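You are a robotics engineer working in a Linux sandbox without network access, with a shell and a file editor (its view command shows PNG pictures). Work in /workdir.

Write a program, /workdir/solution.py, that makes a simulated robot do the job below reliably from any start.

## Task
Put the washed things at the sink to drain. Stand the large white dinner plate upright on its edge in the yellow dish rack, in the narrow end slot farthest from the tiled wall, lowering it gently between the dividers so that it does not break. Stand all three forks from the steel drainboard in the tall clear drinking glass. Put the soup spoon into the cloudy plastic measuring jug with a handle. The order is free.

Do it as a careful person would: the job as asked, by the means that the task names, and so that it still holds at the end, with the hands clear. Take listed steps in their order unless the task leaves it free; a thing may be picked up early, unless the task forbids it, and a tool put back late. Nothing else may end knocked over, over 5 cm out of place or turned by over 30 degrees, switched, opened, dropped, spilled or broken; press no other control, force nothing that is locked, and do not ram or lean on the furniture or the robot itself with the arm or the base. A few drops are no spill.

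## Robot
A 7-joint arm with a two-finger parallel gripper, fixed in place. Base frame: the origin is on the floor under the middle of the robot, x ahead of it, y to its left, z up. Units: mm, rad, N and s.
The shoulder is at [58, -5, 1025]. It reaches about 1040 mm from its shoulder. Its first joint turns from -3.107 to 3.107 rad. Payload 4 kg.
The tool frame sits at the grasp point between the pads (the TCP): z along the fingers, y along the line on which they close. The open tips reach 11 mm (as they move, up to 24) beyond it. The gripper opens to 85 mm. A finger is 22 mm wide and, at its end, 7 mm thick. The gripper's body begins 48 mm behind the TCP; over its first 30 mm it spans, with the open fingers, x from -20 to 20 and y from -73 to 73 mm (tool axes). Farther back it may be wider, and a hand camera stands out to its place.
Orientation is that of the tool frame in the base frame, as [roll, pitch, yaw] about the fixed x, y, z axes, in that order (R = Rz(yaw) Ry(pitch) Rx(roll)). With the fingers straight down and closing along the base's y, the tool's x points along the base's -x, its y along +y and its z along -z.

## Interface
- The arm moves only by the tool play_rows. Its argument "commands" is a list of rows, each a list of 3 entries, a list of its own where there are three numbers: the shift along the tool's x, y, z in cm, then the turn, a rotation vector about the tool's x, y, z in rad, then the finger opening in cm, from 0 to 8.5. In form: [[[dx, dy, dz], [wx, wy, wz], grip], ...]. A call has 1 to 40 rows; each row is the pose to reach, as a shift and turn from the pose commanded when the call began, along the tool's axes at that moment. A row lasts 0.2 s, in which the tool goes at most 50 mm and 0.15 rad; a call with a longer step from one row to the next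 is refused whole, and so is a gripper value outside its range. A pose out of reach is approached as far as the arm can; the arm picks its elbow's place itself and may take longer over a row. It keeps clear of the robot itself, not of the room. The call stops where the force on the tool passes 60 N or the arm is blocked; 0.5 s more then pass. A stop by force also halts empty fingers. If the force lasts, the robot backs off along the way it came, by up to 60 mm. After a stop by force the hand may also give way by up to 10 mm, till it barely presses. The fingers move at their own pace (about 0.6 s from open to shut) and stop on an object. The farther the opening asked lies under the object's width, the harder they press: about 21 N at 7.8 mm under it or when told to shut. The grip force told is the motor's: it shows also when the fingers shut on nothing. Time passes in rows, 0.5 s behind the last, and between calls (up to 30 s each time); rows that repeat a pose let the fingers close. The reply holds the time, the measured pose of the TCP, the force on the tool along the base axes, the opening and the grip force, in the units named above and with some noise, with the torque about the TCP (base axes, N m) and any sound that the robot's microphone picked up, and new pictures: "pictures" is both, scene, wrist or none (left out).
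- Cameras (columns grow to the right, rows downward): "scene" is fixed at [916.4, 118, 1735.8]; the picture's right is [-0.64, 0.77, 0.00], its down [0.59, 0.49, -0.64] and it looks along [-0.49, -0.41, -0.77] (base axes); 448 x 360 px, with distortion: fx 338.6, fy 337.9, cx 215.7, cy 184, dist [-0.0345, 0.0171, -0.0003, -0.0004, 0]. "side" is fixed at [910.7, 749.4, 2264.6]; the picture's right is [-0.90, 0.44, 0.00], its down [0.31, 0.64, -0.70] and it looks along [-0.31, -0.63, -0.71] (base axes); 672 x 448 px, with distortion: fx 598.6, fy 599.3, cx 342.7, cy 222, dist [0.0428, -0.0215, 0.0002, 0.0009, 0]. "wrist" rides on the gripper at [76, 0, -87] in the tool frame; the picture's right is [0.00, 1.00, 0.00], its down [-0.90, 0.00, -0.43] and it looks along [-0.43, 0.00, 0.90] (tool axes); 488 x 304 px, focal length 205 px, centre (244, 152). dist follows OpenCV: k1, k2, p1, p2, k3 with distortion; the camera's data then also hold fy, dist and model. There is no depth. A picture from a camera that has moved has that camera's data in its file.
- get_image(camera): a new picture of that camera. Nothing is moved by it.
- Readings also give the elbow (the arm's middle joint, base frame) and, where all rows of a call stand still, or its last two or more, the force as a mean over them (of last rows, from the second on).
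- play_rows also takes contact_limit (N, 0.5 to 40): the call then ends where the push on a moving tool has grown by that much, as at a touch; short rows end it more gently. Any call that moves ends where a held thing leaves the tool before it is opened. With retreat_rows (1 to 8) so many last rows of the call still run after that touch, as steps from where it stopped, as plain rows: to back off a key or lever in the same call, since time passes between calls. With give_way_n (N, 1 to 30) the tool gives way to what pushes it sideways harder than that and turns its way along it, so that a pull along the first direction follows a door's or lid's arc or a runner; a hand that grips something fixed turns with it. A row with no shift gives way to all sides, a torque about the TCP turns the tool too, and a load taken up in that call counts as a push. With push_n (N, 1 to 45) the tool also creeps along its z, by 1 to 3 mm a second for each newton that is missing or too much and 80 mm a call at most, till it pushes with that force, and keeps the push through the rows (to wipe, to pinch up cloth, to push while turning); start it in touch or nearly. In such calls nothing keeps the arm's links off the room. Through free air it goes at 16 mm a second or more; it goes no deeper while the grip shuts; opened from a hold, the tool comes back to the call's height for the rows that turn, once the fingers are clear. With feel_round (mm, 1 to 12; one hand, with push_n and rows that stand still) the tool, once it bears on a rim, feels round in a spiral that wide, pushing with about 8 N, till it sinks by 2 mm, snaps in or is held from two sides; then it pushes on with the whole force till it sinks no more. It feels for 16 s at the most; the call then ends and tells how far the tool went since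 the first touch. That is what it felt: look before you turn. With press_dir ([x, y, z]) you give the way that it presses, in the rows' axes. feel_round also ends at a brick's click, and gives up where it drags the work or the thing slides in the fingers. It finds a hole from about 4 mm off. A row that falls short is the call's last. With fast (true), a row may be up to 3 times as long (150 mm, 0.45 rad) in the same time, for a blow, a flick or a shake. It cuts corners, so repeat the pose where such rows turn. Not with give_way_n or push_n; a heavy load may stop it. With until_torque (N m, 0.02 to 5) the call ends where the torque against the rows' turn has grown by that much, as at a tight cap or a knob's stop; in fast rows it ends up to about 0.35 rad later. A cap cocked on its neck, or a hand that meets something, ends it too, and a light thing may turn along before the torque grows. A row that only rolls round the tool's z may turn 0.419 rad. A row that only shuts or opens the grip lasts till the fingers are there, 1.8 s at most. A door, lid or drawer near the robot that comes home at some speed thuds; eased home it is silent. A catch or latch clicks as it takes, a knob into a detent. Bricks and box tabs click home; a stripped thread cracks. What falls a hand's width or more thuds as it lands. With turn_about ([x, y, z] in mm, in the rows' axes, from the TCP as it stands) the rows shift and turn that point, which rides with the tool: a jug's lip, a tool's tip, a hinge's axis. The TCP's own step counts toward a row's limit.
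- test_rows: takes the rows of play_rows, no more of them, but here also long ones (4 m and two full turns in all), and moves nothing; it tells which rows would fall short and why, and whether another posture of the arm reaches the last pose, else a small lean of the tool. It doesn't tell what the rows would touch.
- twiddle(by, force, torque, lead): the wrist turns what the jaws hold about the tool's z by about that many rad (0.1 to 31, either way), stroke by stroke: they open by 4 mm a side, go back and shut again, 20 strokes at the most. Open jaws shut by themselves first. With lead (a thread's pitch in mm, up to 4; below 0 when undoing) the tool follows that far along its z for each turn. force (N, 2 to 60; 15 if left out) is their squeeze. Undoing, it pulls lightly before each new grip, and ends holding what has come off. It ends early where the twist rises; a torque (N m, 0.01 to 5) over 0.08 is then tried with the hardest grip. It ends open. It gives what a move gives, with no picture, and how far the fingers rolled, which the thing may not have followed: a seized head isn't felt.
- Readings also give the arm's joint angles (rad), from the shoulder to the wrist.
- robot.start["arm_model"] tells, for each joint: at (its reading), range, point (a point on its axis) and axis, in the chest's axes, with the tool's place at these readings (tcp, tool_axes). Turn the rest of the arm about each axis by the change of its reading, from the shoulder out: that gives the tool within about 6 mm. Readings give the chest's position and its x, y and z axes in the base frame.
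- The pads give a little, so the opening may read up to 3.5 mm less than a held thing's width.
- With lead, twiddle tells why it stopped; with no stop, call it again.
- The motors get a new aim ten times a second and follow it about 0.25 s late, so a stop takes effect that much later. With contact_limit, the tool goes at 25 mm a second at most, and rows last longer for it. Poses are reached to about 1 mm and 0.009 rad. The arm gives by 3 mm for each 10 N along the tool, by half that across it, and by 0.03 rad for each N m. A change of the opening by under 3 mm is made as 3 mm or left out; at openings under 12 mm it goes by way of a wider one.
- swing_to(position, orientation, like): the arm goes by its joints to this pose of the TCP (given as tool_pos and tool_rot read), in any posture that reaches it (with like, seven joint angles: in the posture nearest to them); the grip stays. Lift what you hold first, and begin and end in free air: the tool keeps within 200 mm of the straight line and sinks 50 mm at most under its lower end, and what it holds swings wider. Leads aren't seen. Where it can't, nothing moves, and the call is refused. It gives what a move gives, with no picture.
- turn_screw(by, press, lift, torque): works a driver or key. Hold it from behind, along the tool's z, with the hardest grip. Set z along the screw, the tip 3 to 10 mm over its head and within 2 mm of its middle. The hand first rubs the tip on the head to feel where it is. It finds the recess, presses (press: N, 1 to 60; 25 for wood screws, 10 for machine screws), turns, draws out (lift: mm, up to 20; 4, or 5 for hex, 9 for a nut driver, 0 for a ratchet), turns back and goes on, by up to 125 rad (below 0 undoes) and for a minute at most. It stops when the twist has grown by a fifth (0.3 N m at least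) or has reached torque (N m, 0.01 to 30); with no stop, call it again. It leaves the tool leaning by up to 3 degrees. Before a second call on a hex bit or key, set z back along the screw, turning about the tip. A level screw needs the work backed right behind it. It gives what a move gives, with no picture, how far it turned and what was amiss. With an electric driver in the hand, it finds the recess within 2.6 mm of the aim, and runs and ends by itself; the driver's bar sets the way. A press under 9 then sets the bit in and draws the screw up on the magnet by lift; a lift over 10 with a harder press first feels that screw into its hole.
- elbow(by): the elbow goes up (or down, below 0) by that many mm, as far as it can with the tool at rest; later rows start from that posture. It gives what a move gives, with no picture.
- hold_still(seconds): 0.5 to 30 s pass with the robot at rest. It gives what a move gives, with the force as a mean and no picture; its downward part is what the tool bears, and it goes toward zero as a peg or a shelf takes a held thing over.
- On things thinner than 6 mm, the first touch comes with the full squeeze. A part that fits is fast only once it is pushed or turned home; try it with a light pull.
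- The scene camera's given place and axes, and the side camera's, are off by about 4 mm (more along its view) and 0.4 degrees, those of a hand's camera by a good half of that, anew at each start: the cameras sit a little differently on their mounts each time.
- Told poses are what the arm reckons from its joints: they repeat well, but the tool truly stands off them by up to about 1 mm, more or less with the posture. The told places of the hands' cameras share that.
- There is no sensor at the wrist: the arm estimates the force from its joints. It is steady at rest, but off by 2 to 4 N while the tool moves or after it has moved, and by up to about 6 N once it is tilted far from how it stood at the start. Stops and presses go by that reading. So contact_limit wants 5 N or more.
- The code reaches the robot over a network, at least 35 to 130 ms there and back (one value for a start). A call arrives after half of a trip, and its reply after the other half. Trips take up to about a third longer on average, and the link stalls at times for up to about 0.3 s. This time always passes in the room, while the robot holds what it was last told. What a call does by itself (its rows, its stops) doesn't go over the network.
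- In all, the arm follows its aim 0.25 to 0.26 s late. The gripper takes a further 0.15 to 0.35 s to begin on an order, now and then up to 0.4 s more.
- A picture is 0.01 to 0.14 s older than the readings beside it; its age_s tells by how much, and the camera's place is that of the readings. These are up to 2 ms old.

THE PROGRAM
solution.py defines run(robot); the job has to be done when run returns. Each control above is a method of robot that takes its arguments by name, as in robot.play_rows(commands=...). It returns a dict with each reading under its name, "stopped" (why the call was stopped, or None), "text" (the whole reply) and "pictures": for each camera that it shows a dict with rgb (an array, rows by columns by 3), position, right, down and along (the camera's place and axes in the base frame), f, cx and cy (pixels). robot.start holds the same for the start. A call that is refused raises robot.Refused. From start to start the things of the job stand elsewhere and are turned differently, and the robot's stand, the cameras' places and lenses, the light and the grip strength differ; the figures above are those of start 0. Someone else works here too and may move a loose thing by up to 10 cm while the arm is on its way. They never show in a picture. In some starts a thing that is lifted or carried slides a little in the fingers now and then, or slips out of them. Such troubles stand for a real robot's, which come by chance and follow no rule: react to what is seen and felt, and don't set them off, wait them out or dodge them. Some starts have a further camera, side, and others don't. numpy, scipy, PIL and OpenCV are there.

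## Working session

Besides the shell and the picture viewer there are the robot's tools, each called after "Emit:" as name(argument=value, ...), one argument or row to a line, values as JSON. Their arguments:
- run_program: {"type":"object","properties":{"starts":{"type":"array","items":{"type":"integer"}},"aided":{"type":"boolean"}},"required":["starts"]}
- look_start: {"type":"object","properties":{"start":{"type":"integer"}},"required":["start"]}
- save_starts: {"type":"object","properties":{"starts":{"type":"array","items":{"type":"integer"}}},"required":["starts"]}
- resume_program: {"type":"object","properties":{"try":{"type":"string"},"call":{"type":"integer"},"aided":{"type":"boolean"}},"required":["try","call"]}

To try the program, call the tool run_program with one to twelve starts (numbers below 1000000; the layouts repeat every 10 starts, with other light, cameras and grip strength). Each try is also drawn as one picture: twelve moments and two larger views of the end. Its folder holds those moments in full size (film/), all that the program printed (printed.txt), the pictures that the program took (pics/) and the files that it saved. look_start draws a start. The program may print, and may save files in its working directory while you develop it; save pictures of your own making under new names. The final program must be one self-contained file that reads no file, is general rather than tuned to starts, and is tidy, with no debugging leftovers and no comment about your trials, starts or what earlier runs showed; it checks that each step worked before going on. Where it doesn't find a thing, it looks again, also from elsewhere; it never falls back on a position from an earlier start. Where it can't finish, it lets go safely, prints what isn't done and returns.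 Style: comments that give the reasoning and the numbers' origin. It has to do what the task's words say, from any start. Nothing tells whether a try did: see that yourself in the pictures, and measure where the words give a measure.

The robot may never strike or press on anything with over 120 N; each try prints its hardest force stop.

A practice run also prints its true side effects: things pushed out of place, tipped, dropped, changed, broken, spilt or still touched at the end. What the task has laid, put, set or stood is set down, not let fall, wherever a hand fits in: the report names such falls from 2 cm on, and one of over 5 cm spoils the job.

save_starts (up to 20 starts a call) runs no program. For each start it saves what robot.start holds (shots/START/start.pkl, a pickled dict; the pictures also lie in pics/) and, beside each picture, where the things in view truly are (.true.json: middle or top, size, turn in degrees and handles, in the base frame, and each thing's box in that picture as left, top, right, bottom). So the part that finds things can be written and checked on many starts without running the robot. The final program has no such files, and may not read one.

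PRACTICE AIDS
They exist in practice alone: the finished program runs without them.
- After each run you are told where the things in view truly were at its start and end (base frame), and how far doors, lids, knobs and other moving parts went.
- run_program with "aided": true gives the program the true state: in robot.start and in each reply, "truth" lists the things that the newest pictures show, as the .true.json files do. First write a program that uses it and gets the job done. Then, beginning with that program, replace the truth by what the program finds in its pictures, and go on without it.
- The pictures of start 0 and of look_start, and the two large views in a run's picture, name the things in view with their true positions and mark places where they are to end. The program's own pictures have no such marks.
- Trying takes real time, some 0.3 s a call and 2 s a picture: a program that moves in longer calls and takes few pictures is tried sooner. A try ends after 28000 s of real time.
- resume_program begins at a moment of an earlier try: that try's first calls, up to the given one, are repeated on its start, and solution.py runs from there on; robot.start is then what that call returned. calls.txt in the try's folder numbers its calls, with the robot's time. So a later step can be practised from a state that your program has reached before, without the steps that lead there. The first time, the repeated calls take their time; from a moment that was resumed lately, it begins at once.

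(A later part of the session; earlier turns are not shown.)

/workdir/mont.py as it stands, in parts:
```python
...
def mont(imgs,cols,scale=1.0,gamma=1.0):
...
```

```bash
cd /workdir && cut -c1-170 runs/007_start5/printed.txt | head -50; cat > t.py <<'E'
from dev.tools import *
S=pickle.load(open('runs/007_start5/shots.pkl','rb'))
ims=[]
for tag in ('0 1','20 1','40 1','0 -1','20 -1','40 -1'):
    w=[p for p in S if p['cam']=='wrist' and p['tag']==tag]
    for i in (0,2,3,4):
        im=bgr(w[i],1,.7) if i<len(w) else np.zeros((304,488,3),'u1'); cv2.putText(im,tag,(5,15),0,.5,(0,255,255)); ims.append(im)
cv2.imwrite('viz/a.png',mont(ims,4,.9))
E
python3 t.py
```

```text
time: 1.4
tool_pos: [260.6, -271.2, 1191.0]
tool_rot: [3.142, 0.0, 3.141]
contact_force: [-0.1, 0.0, 0.0]
mean force: [-0.01, -0.01, -0.01]
ft_torque: [-0.01, -0.02, 0.01]
finger_gap: 0.0
grip_force: 21.0
joint angles: [-0.538, 0.059, 0.438, 1.339, -0.024, 1.751, -2.171]
elbow: [81.2, -19.1, 1445.0]
joints allow a turn about the tool's z of: [0.873, -5.236]
chest position: [-0.0, 0.1, 1024.8]
chest axes: [[1.0, 0.0, 0.0], [0.0, 1.0, 0.0], [0.0, 0.0, 1.0]]
==== 0 1
touch at [417.5   1.7  23.8] aim [417.5   1.7  23.8] F [-1.   0.7  0.9] gap 30.0 0.1 q [-1.1   0.8  -0.    1.21  0.    1.13 -1.25] stopped in row 11: the force on the too
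 at [417.5   1.9  24.9] aim [417.5   1.7  24.8] F [0.2 0.5 0.2] gap 30.0 0.0 q [-1.1   0.8  -0.    1.21  0.    1.13 -1.25] None t 13.4
shut at [417.5   1.9  25. ] aim [417.5   1.7  24.8] F [0.2 0.5 0.3] gap 15.9 25.7 q [-1.1   0.8  -0.    1.21  0.    1.13 -1.25] None t 14.8
lifted at [417.3   2.2 105. ] aim [417.5   1.7 104.8] F [ 0.6  0.5 -1.9] gap 15.9 25.9 q [-1.1   0.73  0.01  1.08 -0.01  1.33 -1.25] None t 17.3
   TRUE fork [477.   2.  87.] yaw 0 tilt 0 [79. 94.] in tool [60.1 -0.  17.9]
az 135
 at [334.7 -95.7 345.3] aim [334.8 -95.9 345.1] F [ 3.7  6.9 -2.4] gap 15.9 26.0 q [-1.68  0.35  0.04  1.86 -1.4   1.61 -0.92] None t 25.0
   TRUE fork [328. -88. 284.] yaw -45 tilt 83 [185. 383.] in tool [59.6 -1.1 17.7]
   TRUE fork [477.   1.   7.] yaw 0 tilt 0 [ 0. 15.] in tool [60.2  1.1 98.3]
   TRUE fork [477. -63.   7.] yaw 0 tilt 0 [ 0. 15.] in tool [60.3 64.7 98.2]
==== 20 1
touch at [412.    0.6  26.4] aim [412.    0.6  26.4] F [-0.8  2.3  0.8] gap 29.7 0.1 q [-0.87  0.76  0.08  1.35  0.34  1.01 -1.61] stopped in row 10: the force on the too
 at [412.    0.6  27.3] aim [412.    0.6  27.4] F [-0.5  3.2 -0.9] gap 29.7 0.0 q [-0.87  0.76  0.08  1.34  0.34  1.02 -1.61] None t 50.9
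shut at [412.    0.6  27.6] aim [412.    0.6  27.4] F [-0.6  2.9 -0.8] gap 9.6 25.9 q [-0.87  0.76  0.08  1.34  0.34  1.02 -1.61] None t 52.2
lifted at [411.7   0.7 107. ] aim [412.    0.6 107.4] F [ 0.4  2.3 -1.8] gap 9.6 25.1 q [-0.87  0.68  0.09  1.23  0.31  1.2  -1.53] None t 54.6
   TRUE fork [405.   1.  87.] yaw 0 tilt 0 [79. 94.] in tool [-13.   -0.   16.5]
az 150
 at [338.9 -93.4 350.8] aim [338.2 -93.9 351. ] F [1.  3.5 0. ] gap 9.6 25.7 q [-1.57  0.4   0.04  1.4  -1.05  1.73 -1.23] None t 62.3
   TRUE fork [321. -83. 356.] yaw -29 tilt 83 [257. 454.] in tool [-13.9   0.3  15.9]
   TRUE fork [405.   1.   7.] yaw 0 tilt 0 [ 0. 15.] in tool [-41.1  -0.2  92.6]
   TRUE fork [477. -63.   7.] yaw 0 tilt 0 [ 0. 15.] in tool [ 26.9  63.2 117.4]
==== 40 1
touch at [410.  -61.6  25.5] aim [410.  -61.6  25.5] F [ 0.5  2.9 -1.9] gap 30.3 0.0 q [-0.68  0.73  0.06  1.68  0.88  0.99 -2.24] stopped in row 22: the force on the too
 at [409.8 -61.7  26.6] aim [410.  -61.6  26.5] F [ 0.5  2.9 -3.4] gap 30.3 0.1 q [-0.68  0.73  0.06  1.68  0.88  0.99 -2.24] None t 99.0
shut at [409.8 -61.7  26.7] aim [410.  -61.6  26.5] F [ 0.3  2.9 -3.1] gap 15.3 25.4 q [-0.68  0.73  0.06  1.68  0.88  0.99 -2.24] None t 100.3
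lifted at [409.7 -61.6 106.5] aim [410.  -61.6 106.5] F [-0.1  3.5 -2.6] gap 15.3 25.7 q [-0.68  0.6   0.05  1.6   0.81  1.13 -2.07] None t 102.8
   TRUE fork [405.   1.   7.] yaw 0 tilt 0 [ 0. 15.] in tool [-71.5 -60.7  70.7]
   TRUE fork [477. -62.  87.] yaw -1 tilt 0 [80. 95.] in tool [36.   0.7 59.6]
az 90
 at [325.3 -99.7 355.9] aim [325.  -99.7 355.6] F [ 0.2  4.2 -0.8] gap 15.3 25.4 q [-1.11 -0.13  0.02  1.73 -0.31  0.84 -2.66] None t 108.5
   TRUE fork [324. -86. 287.] yaw -100 tilt 86 [188. 386.] in tool [37.3  1.5 59.5]
   TRUE fork [405.   1.   7.] yaw 0 tilt 0 [ 0. 15.] in tool [-71.7 -60.5  71.3]
   TRUE fork [477. -62.   7.] yaw -1 tilt 0 [ 0. 15.] in tool [-18.1   2.3 118.8]
==== 0 -1
touch at [416.5 -61.   23.8] aim [416.5 -61.   23.8] F [-1.2  0.2 -0.2] gap 30.0 0.1 q [-1.15  0.68 -0.02  1.47  0.02  1.    1.89] stopped in row 11: the force on the too
 at [416.6 -60.7  24.9] aim [416.5 -61.   24.8] F [-0.3  0.7 -0.8] gap 30.3 0.2 q [-1.15  0.67 -0.02  1.47  0.02  1.    1.89] None t 147.0
```

View /workdir/viz/a.png

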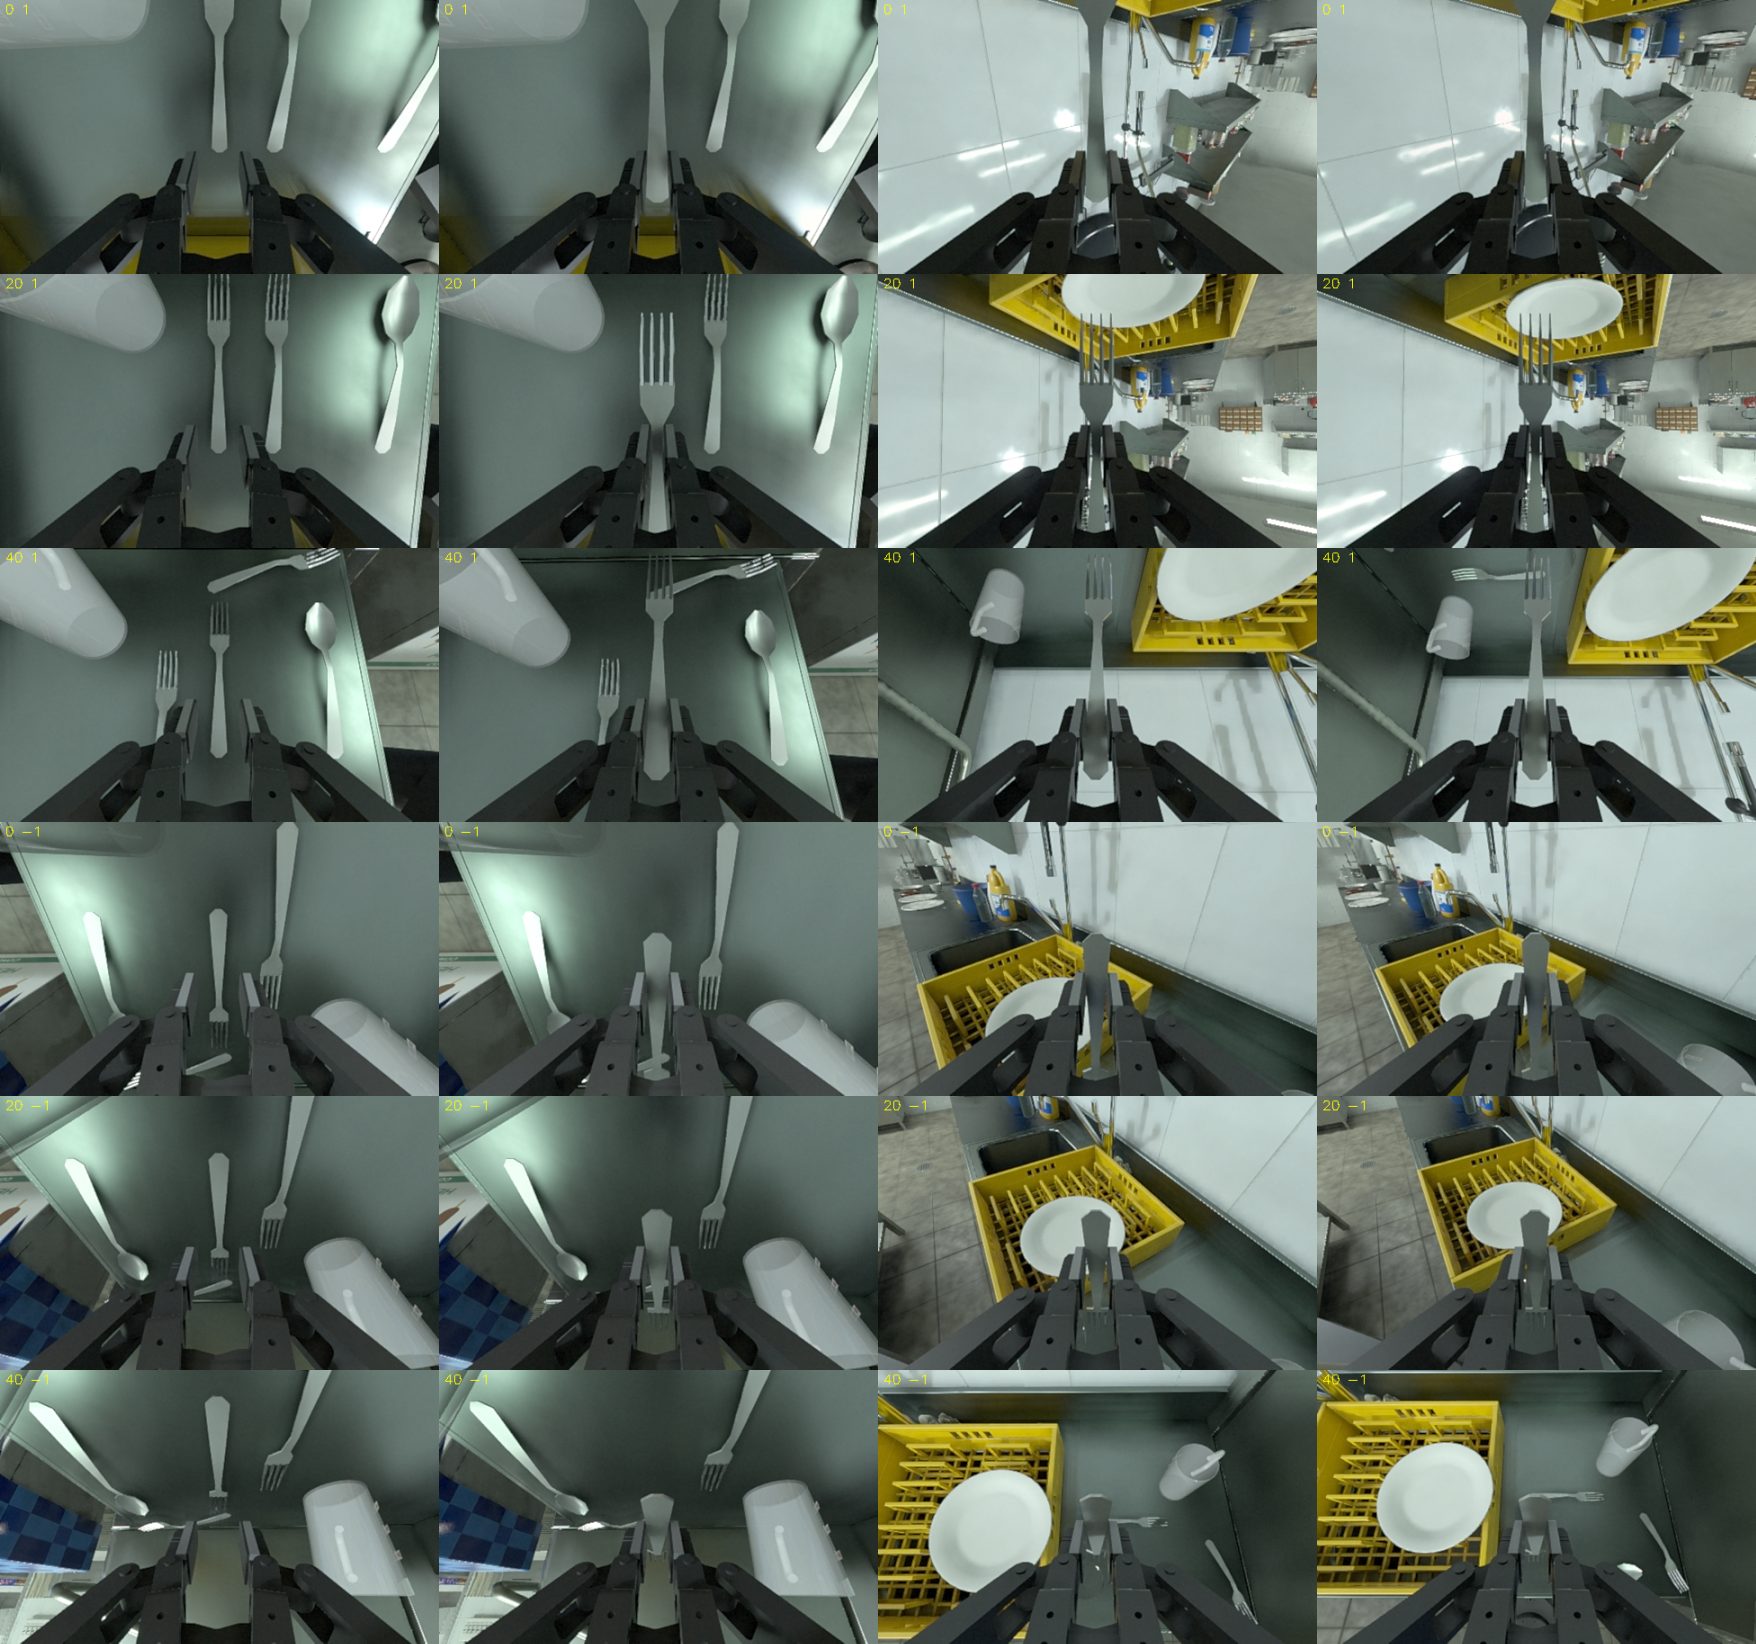

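```bash
cd /workdir; wc -l src/* dev/*; cat src/00_head.py src/10_sizes.py src/20_plan.py
```

```text
   91 src/00_head.py
   73 src/10_sizes.py
  211 src/20_plan.py
  108 src/30_arm.py
   18 src/40_view.py
   44 dev/aid.py
   52 dev/base.py
   32 dev/e1.py
   23 dev/e2.py
   29 dev/e3.py
   17 dev/e4.py
   37 dev/e5.py
   68 dev/kin.py
   61 dev/tools.py
   24 dev/x.py
  888 total
"""Put the washed things at the sink to drain.

The forks go into the glass and the spoon into the jug, heads down; then the
plate is stood in the rack's end slot. The plate comes last because, once
upright, it would be in the arm's way to the glass.

Everything is reckoned in the rack's frame, in mm: the origin lies on the
counter under the rack's middle, x runs along the counter toward the
drainboard, y toward the tiled wall and z up. The rack, the things and their
seat in the fingers are found in pictures. Only sizes are given: those of the
things, the hand and the fittings round the rack, all measured in pictures.
"""
import itertools
import math
from collections import namedtuple

import cv2
import numpy as np
from scipy import ndimage, optimize
from scipy.spatial.transform import Rotation as Rot

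X, Y, Z = np.eye(3)


class Trouble(Exception):
    """A step has not worked; the text says why."""


# --------------------------------------------------------------------------
# Geometry
# --------------------------------------------------------------------------

def unit(v):
    v = np.asarray(v, float)
    return v / np.linalg.norm(v, axis=-1, keepdims=True)


def level(angle):
    """The horizontal unit vector with this heading."""
    angle = np.asarray(angle, float)
    return np.stack([np.cos(angle), np.sin(angle), 0 * angle], -1)


def turns(axis, angle):
    """Rotation matrices about one unit axis, one for each angle."""
    k = np.cross(np.eye(3), axis)
    angle = np.asarray(angle, float)[..., None, None]
    return np.eye(3) + np.sin(angle) * k + (1 - np.cos(angle)) * (k @ k)


def pose(origin=(0, 0, 0), turn=np.eye(3)):
    """4 x 4 poses from origins and rotation matrices (either may be a stack)."""
    origin, turn = np.asarray(origin, float), np.asarray(turn, float)
    out = np.zeros(np.broadcast_shapes(origin.shape[:-1], turn.shape[:-2]) + (4, 4))
    out[..., :3, :3], out[..., :3, 3], out[..., 3, 3] = turn, origin, 1
    return out


def axes(z, x):
    """The rotation with this z axis and with its x axis as near to x as can be."""
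    z = unit(z)
    y = unit(np.cross(z, x))
    return np.stack([np.cross(y, z), y, np.broadcast_to(z, y.shape)], -1)


def place(where, points):
    """Points given in a pose's own frame, in the outer frame."""
    return np.asarray(points, float) @ np.swapaxes(where[..., :3, :3], -1, -2) + where[..., None, :3, 3]


def shifted(where, shift):
    return pose(shift) @ where


def between(first, last, count):
    """Poses on the straight way from first to last, without the first."""
    share = np.arange(1, count + 1)[:, None] / count
    turn = Rot.from_matrix(first[:3, :3].T @ last[:3, :3]).as_rotvec()
    return pose(first[:3, 3] + share * (last[:3, 3] - first[:3, 3]),
                first[:3, :3] @ Rot.from_rotvec(share * turn).as_matrix())


def apart(first, last):
    """Distance and angle between two poses."""
    return (np.linalg.norm(last[:3, 3] - first[:3, 3]),
            Rot.from_matrix(first[:3, :3].T @ last[:3, :3]).magnitude())


inverse = np.linalg.inv


# --------------------------------------------------------------------------
# Sizes
# --------------------------------------------------------------------------

# The rack: a square crate with two rows of hoops as dividers.
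RACK_HALF, RACK_WALL, RACK_TOP, RACK_FLOOR = 227.5, 10, 100, 11
HOOP_X, HOOP_PITCH, HOOP_THICK, HOOP_TOP = (47, 157), 52, 8, 79
HOOP_Y = HOOP_PITCH * np.arange(-3.5, 4)
SLOT_BACK = HOOP_Y[1] - HOOP_THICK / 2      # the face of the hoop behind the end slot

# The drainboard, from the rack to the dishwasher and from its lip to the splashback.
BOARD_X, BOARD_Y = (RACK_HALF, 685), (-248, 315)

# The plate's own frame: the middle of its rim's upper edge, z out of the dish.
PLATE_RADIUS, PLATE_DEPTH, PLATE_FOOT = 125, 28, 76
RIM_SLOPE = math.radians(28)

Vessel = namedtuple("Vessel", "name foot mouth height floor")
GLASS = Vessel("glass", 23, 30, 150, 11)
JUG = Vessel("jug", 38, 43, 130, 7)

# Cutlery as it lies, in its own frame: x toward the head, z up from the board.
# Each station gives x, half the width and the height of the upper face.
Cutlery = namedtuple("Cutlery", "name stations vessel")
FORK = Cutlery("fork", np.array([(-98.5, 3, 2.5), (-92, 9.3, 3.3), (0, 3.5, 14.7), (21, 4.5, 9),
                                 (35, 12, 3.7), (50, 12.5, 2.5), (72, 12, 3), (98.5, 11, 8)]), GLASS)
SPOON = Cutlery("spoon", np.array([(-96, 3, 2.5), (-90, 9.3, 3.3), (8, 3.5, 14.7), (30, 4.2, 9),
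                                   (40, 13.5, 9), (59, 20, 9), (81, 15.5, 10), (96, 4, 11)]), JUG)


def profile(kind, x):
    """Half width and height of a piece of cutlery at x."""
    return tuple(np.interp(x, kind.stations[:, 0], kind.stations[:, k]) for k in (1, 2))


def cutlery_balls(kind):
    """Spheres (x, y, z, radius) that cover a piece of cutlery."""
    x = np.linspace(kind.stations[0, 0] + 6, kind.stations[-1, 0] - 6, 12)
    half, top = profile(kind, x)
    return np.column_stack([x, 0 * x, top - 1, np.maximum(half, 7)])


def plate_balls():
    """Spheres that cover the plate's rim and foot."""
    ring = level(np.arange(24) * math.pi / 12)
    return np.vstack([np.column_stack([(PLATE_RADIUS - 4) * ring - 4 * Z, np.full(24, 5)]),
                      np.column_stack([PLATE_FOOT * ring[::2] - (PLATE_DEPTH - 5) * Z, np.full(12, 5)])])


def finger_tip(gap):
    """How far the tips reach past the TCP. The fingers swing on links of 57 mm,
    which gives the told 11 mm when open and 24 mm when shut."""
    return 24 + 57.15 * (math.sqrt(1 - (gap / 114.3 - 0.103) ** 2) - 0.9947)


PAD_BALLS = 12


def hand_balls(gap):
    """Spheres that cover the hand, in the tool's frame; those of the pads come first."""
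    tip = finger_tip(gap)
    sides = list(itertools.product((-1, 1), (-1, 1)))
    balls = [(7 * a, b * (gap / 2 + 3.5), tip - back, 4.5) for a, b in sides for back in (4.5, 16, 28)]
    heel, knuckle = np.array([gap / 2 + 20, tip - 46]), np.array([55 + min(gap, 30) / 4, -65 - 0.27 * gap])
    for y, z in [(gap / 2 + 8, tip - 42), heel, (heel + knuckle) / 2, knuckle]:
        balls += [(8 * a, b * y, z, 10) for a, b in sides]
    balls += [(0, side * 22, z, radius) for side in (-1, 1) for z, radius in ((-68, 22), (-92, 26))]
    balls += [(0, 0, z, 42) for z in range(-125, -300, -35)]
    balls += [(-44, 0, -102, 25), (56, 0, -113, 14), (84, 0, -100, 26)]     # plug box, strut, camera
    balls += [(60, y, -152, 23) for y in (-26, 0, 26)]                      # the arm's vision module
    return np.array(balls, float)


# --------------------------------------------------------------------------
# Kinematics and obstacles
# --------------------------------------------------------------------------

class Chain:
    """The arm's kinematics from the told arm model, for many postures at once."""

    def __init__(self, start, from_base):
        model = start["arm_model"]
        chest = from_base @ pose(start["chest position"], np.transpose(start["chest axes"]))
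        self.low, self.high = np.array(model["range"]).T
        self.points = place(chest, model["point"] + [model["tcp"]])
        self.axes = unit(model["axis"] @ chest[:3, :3].T)
        tool = Rot.from_matrix(chest[:3, :3] @ np.transpose(model["tool_axes"])).as_matrix()
        # From here on the model is that of the arm with all joints at zero, straight up.
        self.points, links = self.links(-np.array(model["at"]))
        self.axes = np.einsum("jab,jb->ja", links, self.axes)
        self.tool = links[6] @ tool

    def links(self, q):
        """The joints' points (and the TCP), and how each link is turned."""
        turn, links = np.eye(3), []
        points = [np.broadcast_to(self.points[0], q.shape[:-1] + (3,))]
        for j in range(q.shape[-1]):
            turn = turn @ turns(self.axes[j], q[..., j])
            links.append(turn)
            points.append(points[-1] + turn @ (self.points[j + 1] - self.points[j]))
        return np.stack(points, -2), np.stack(links, -3)

    def pose(self, q):
        points, links = self.links(q)
        return pose(points[..., 7, :], links[..., 6, :, :] @ self.tool)

    def solve(self, tool, swivel, branch):
        """Postures for tool poses, with the third joint at swivel and the sixth of
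        the sign branch. Also how far each stays from the joints' ends (below 0: none)."""
        turn = tool[..., :3, :3] @ self.tool.T
        wrist = tool[..., :3, 3] + turn @ (self.points[5] - self.points[7])
        ahead = np.cross(self.axes[1], self.axes[0])
        reach = (wrist - self.points[1]) @ axes(self.axes[0], ahead)
        upper, fore = (np.linalg.norm(self.points[j + 2] - self.points[j]) for j in (1, 3))
        # A first guess as if the joints' axes met; Newton's steps take up their offsets.
        q = np.zeros(np.broadcast_shapes(reach.shape[:-1], np.shape(swivel), np.shape(branch)) + (5,))
        q[..., 2] = swivel
        q[..., 3] = np.arccos(np.clip(((reach ** 2).sum(-1) - upper ** 2 - fore ** 2) / (2 * upper * fore),
                                      -0.95, 0.98))
        out, up = fore * np.sin(q[..., 3]), upper + fore * np.cos(q[..., 3])
        out, aside = out * np.cos(q[..., 2]), -out * np.sin(q[..., 2])
        q[..., 1] = np.arccos(np.clip(reach[..., 2] / np.hypot(up, out), -1, 1)) - np.arctan2(out, up)
        q[..., 0] = (np.arctan2(reach[..., 1], reach[..., 0])
                     - np.arctan2(aside, up * np.sin(q[..., 1]) + out * np.cos(q[..., 1])))
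        for _ in range(4):
            points, links = self.links(q)
            rates = np.stack([np.cross(links[..., j, :, :] @ self.axes[j], points[..., 5, :] - points[..., j, :])
                              for j in (0, 1, 3)], -2)
            step = np.linalg.solve(rates @ np.swapaxes(rates, -1, -2) + 10 * np.eye(3),
                                   rates @ (wrist - points[..., 5, :])[..., None])
            q[..., [0, 1, 3]] += np.clip(step[..., 0], -0.3, 0.3)
        # The three wrist joints are the z-y-z Euler angles of the turn that remains.
        points, links = self.links(q)
        basis = axes(self.axes[4], np.cross(self.axes[5], self.axes[4]))
        m = basis.T @ np.swapaxes(links[..., 3, :, :], -1, -2) @ turn @ basis
        hand = [np.arctan2(branch * m[..., 1, 2], branch * m[..., 0, 2]),
                branch * np.arccos(np.clip(m[..., 2, 2], -1, 1)),
                np.sign(self.axes[6] @ self.axes[4]) * np.arctan2(branch * m[..., 2, 1], -branch * m[..., 2, 0])]
        q = np.concatenate([q[..., :4], np.stack(hand, -1)], -1)
        spare = np.minimum(q - self.low, self.high - q).min(-1)
        return q, np.where(np.linalg.norm(points[..., 5, :] - wrist, axis=-1) < 1.5, spare, -1.0)


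# An obstacle is a function that gives points' distances from it.

def box(x, y, z):
    low, high = np.array([x, y, z], float).T

    def distance(points):
        out = np.abs(points - (low + high) / 2) - (high - low) / 2
        return np.linalg.norm(np.maximum(out, 0), axis=-1) + np.minimum(out.max(-1), 0)
    return distance


def rod(first, last, radius):
    first, span = np.asarray(first, float), np.subtract(last, first)

    def distance(points):
        off = points - first
        share = np.clip((off * span).sum(-1) / (span * span).sum(-1), 0, 1)
        return np.linalg.norm(off - share[..., None] * span, axis=-1) - radius
    return distance


def drum(where, radius, low, high):
    """A cylinder about a pose's z axis."""
    def distance(points):
        own = (points - where[:3, 3]) @ where[:3, :3]
        out = np.hypot(own[..., 0], own[..., 1]) - radius
        over = np.maximum(own[..., 2] - high, low - own[..., 2])
        return np.hypot(np.maximum(out, 0), np.maximum(over, 0)) + np.minimum(np.maximum(out, over), 0)
    return distance


def fittings():
    """What stands fixed round the rack."""
    inner = RACK_HALF - RACK_WALL
    whole, high = (-RACK_HALF, RACK_HALF), (0, RACK_TOP)
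    bar = [(660, 290, 525), (660, 282, 350), (660, -393, 118), (1200, -393, 118)]
    spray = [(0, 0, 1000), (-6, -40, 790), (-147, 187, 517), (-140, 180, 330)]
    return {
        "counter": [box((-1500, BOARD_X[1]), (BOARD_Y[0] - 14, 400), (-850, 0))],
        "lip": [box((-1500, BOARD_X[1]), (BOARD_Y[0] - 14, BOARD_Y[0]), (-50, 8))],
        "wall": [box((-1500, 1500), (BOARD_Y[1], 900), (-850, 2000))],
        "dishwasher": [box((BOARD_X[1], 1400), (-330, 400), (-850, 580))]
        + [rod(a, b, 14) for a, b in zip(bar, bar[1:])],
        "tap": [rod(a, b, 45) for a, b in zip(spray, spray[1:])] + [box((-450, -90), (130, 400), (0, 330))],
        "rack": [box(whole, side, high) for side in ((-RACK_HALF, -inner), (inner, RACK_HALF))]
        + [box(side, whole, high) for side in ((-RACK_HALF, -inner), (inner, RACK_HALF))],
        "hoops": [box(whole, whole, (0, HOOP_TOP))],
    }


class Planner:
    """Finds postures and ways that keep the arm, the hand and its load off the obstacles."""

    # Elbow up or swung up to 90 degrees aside, each with both ways to bend the wrist.
    SWIVEL, BRANCH = (grid.ravel() for grid in np.meshgrid(np.linspace(-1.6, 1.6, 9), (1, -1)))

    def __init__(self, chain):
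        self.chain = chain
        self.obstacles = fittings()
        self.random = np.random.default_rng(0)

    def room(self, points, radii, skip=()):
        """The least distance of each set of spheres from the obstacles."""
        least = np.full(points.shape[:-2], np.inf)
        for name, parts in self.obstacles.items():
            if name not in skip:
                for distance in parts:
                    least = np.minimum(least, (distance(points) - radii).min(-1))
        return least

    def hand_room(self, tool, balls, skip=()):
        return self.room(place(tool, balls[:, :3]), balls[:, 3], skip)

    def arm_room(self, q, balls):
        """The room that the arm's links have, and that the hand has from them."""
        points, links = self.chain.links(q)
        base, shoulder, elbow, wrist = (points[..., j, None, :] for j in (0, 1, 3, 5))
        share = np.linspace(0, 1, 6)[:, None]
        spots = np.concatenate([shoulder + share[2:] * (elbow - shoulder), elbow + share[1:] * (wrist - elbow)], -2)
        # The links are 45 mm in radius and the joints 55; the arm sets its elbow up
        # to 30 mm off the place asked for.
        radii = np.array([65, 70, 78, 85, 72, 64, 58, 54, 55])
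        hand = place(pose(points[..., 7, :], links[..., 6, :, :] @ self.chain.tool), balls[:, :3])
        own = np.minimum(rod(base - 200 * Z, shoulder, 65)(hand), rod(shoulder, elbow, 65)(hand))
        return np.minimum(self.room(spots, radii), (own - balls[:, 3]).min(-1))

    def postures(self, tools, balls):
        """Postures in which the arm can follow ways of the tool by rows.

        tools holds some ways of equally many poses each. Returns, for each posture
        found, the way's number, the joint angles along it and a cost for awkwardness."""
        q, spare = self.chain.solve(tools[:, None], self.SWIVEL[:, None], self.BRANCH[:, None])
        spare = spare.min(-1)
        bend = np.abs(q[..., 5]).min(-1)
        # A straight wrist or elbow makes joints race, and so does a jump between two poses.
        fine = ((spare > 0.06) & (bend > 0.25) & (q[..., 3].min(-1) > 0.35) & (q[..., 1].min(-1) > -0.45)
                & (np.abs(np.diff(q, axis=2)).max((2, 3), initial=0) < 0.7))
        way, q, spare, bend = np.nonzero(fine)[0], q[fine], spare[fine], bend[fine]
        room = self.arm_room(q, balls).min(-1)
        cost = (0.6 * np.abs(q[:, 0, 2]) + 6 * np.maximum(0.3 - spare, 0) + 3 * np.maximum(0.6 - bend, 0)
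                + np.maximum(40 - room, 0) / 20)
        return way[room > 10], q[room > 10], cost[room > 10]

    def route(self, first, last, balls, allowed=None):
        """Postures to swing through from first to last: straight if that is free, else
        by way of one or two postures drawn at random. allowed may rule out tool poses."""
        def room(q):
            tool = self.chain.pose(q)
            least = np.minimum(self.hand_room(tool, balls), self.arm_room(q, balls))
            return least if allowed is None else np.where(allowed(tool), least, -1)

        ends = room(np.array([first, last]))

        def free(a, b):
            q = np.linspace(a, b, 2 + int(np.abs(b - a).max() / 0.03))
            # 25 mm of room is wanted, but an end may be tighter, and so may the way near it.
            wanted = np.minimum(25, np.minimum(ends[0] - 2 + 40 * np.abs(q - first).max(1),
                                               ends[1] - 2 + 40 * np.abs(q - last).max(1)))
            return all((room(q[part]) >= wanted[part]).all() for part in (slice(2, None, 5), slice(None)))

        if free(first, last):
            return [last]
        for spread in (0.25, 0.5, 0.9):
            via = (first + self.random.uniform(0, 1, (500, 1)) * (last - first)
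                   + spread * self.random.normal(size=(500, 7)) * (0.6, 0.6, 0.6, 0.8, 1, 1, 1))
            via = np.clip(via, self.chain.low + 0.1, self.chain.high - 0.1)
            via = via[(room(via) > 30) & (via[:, 1] > -0.5) & (via[:, 3] > 0.3)]
            via = via[np.argsort(np.linalg.norm(via - first, axis=1) + np.linalg.norm(via - last, axis=1))][:50]
            heads, tails = [], []
            for q in via:
                head, tail = free(first, q), free(q, last)
                if head and tail:
                    return [q, last]
                heads += [q] * head
                tails += [q] * tail
            for a, b in itertools.product(heads[:8], tails[:8]):
                if free(a, b):
                    return [a, b, last]
        return None
```

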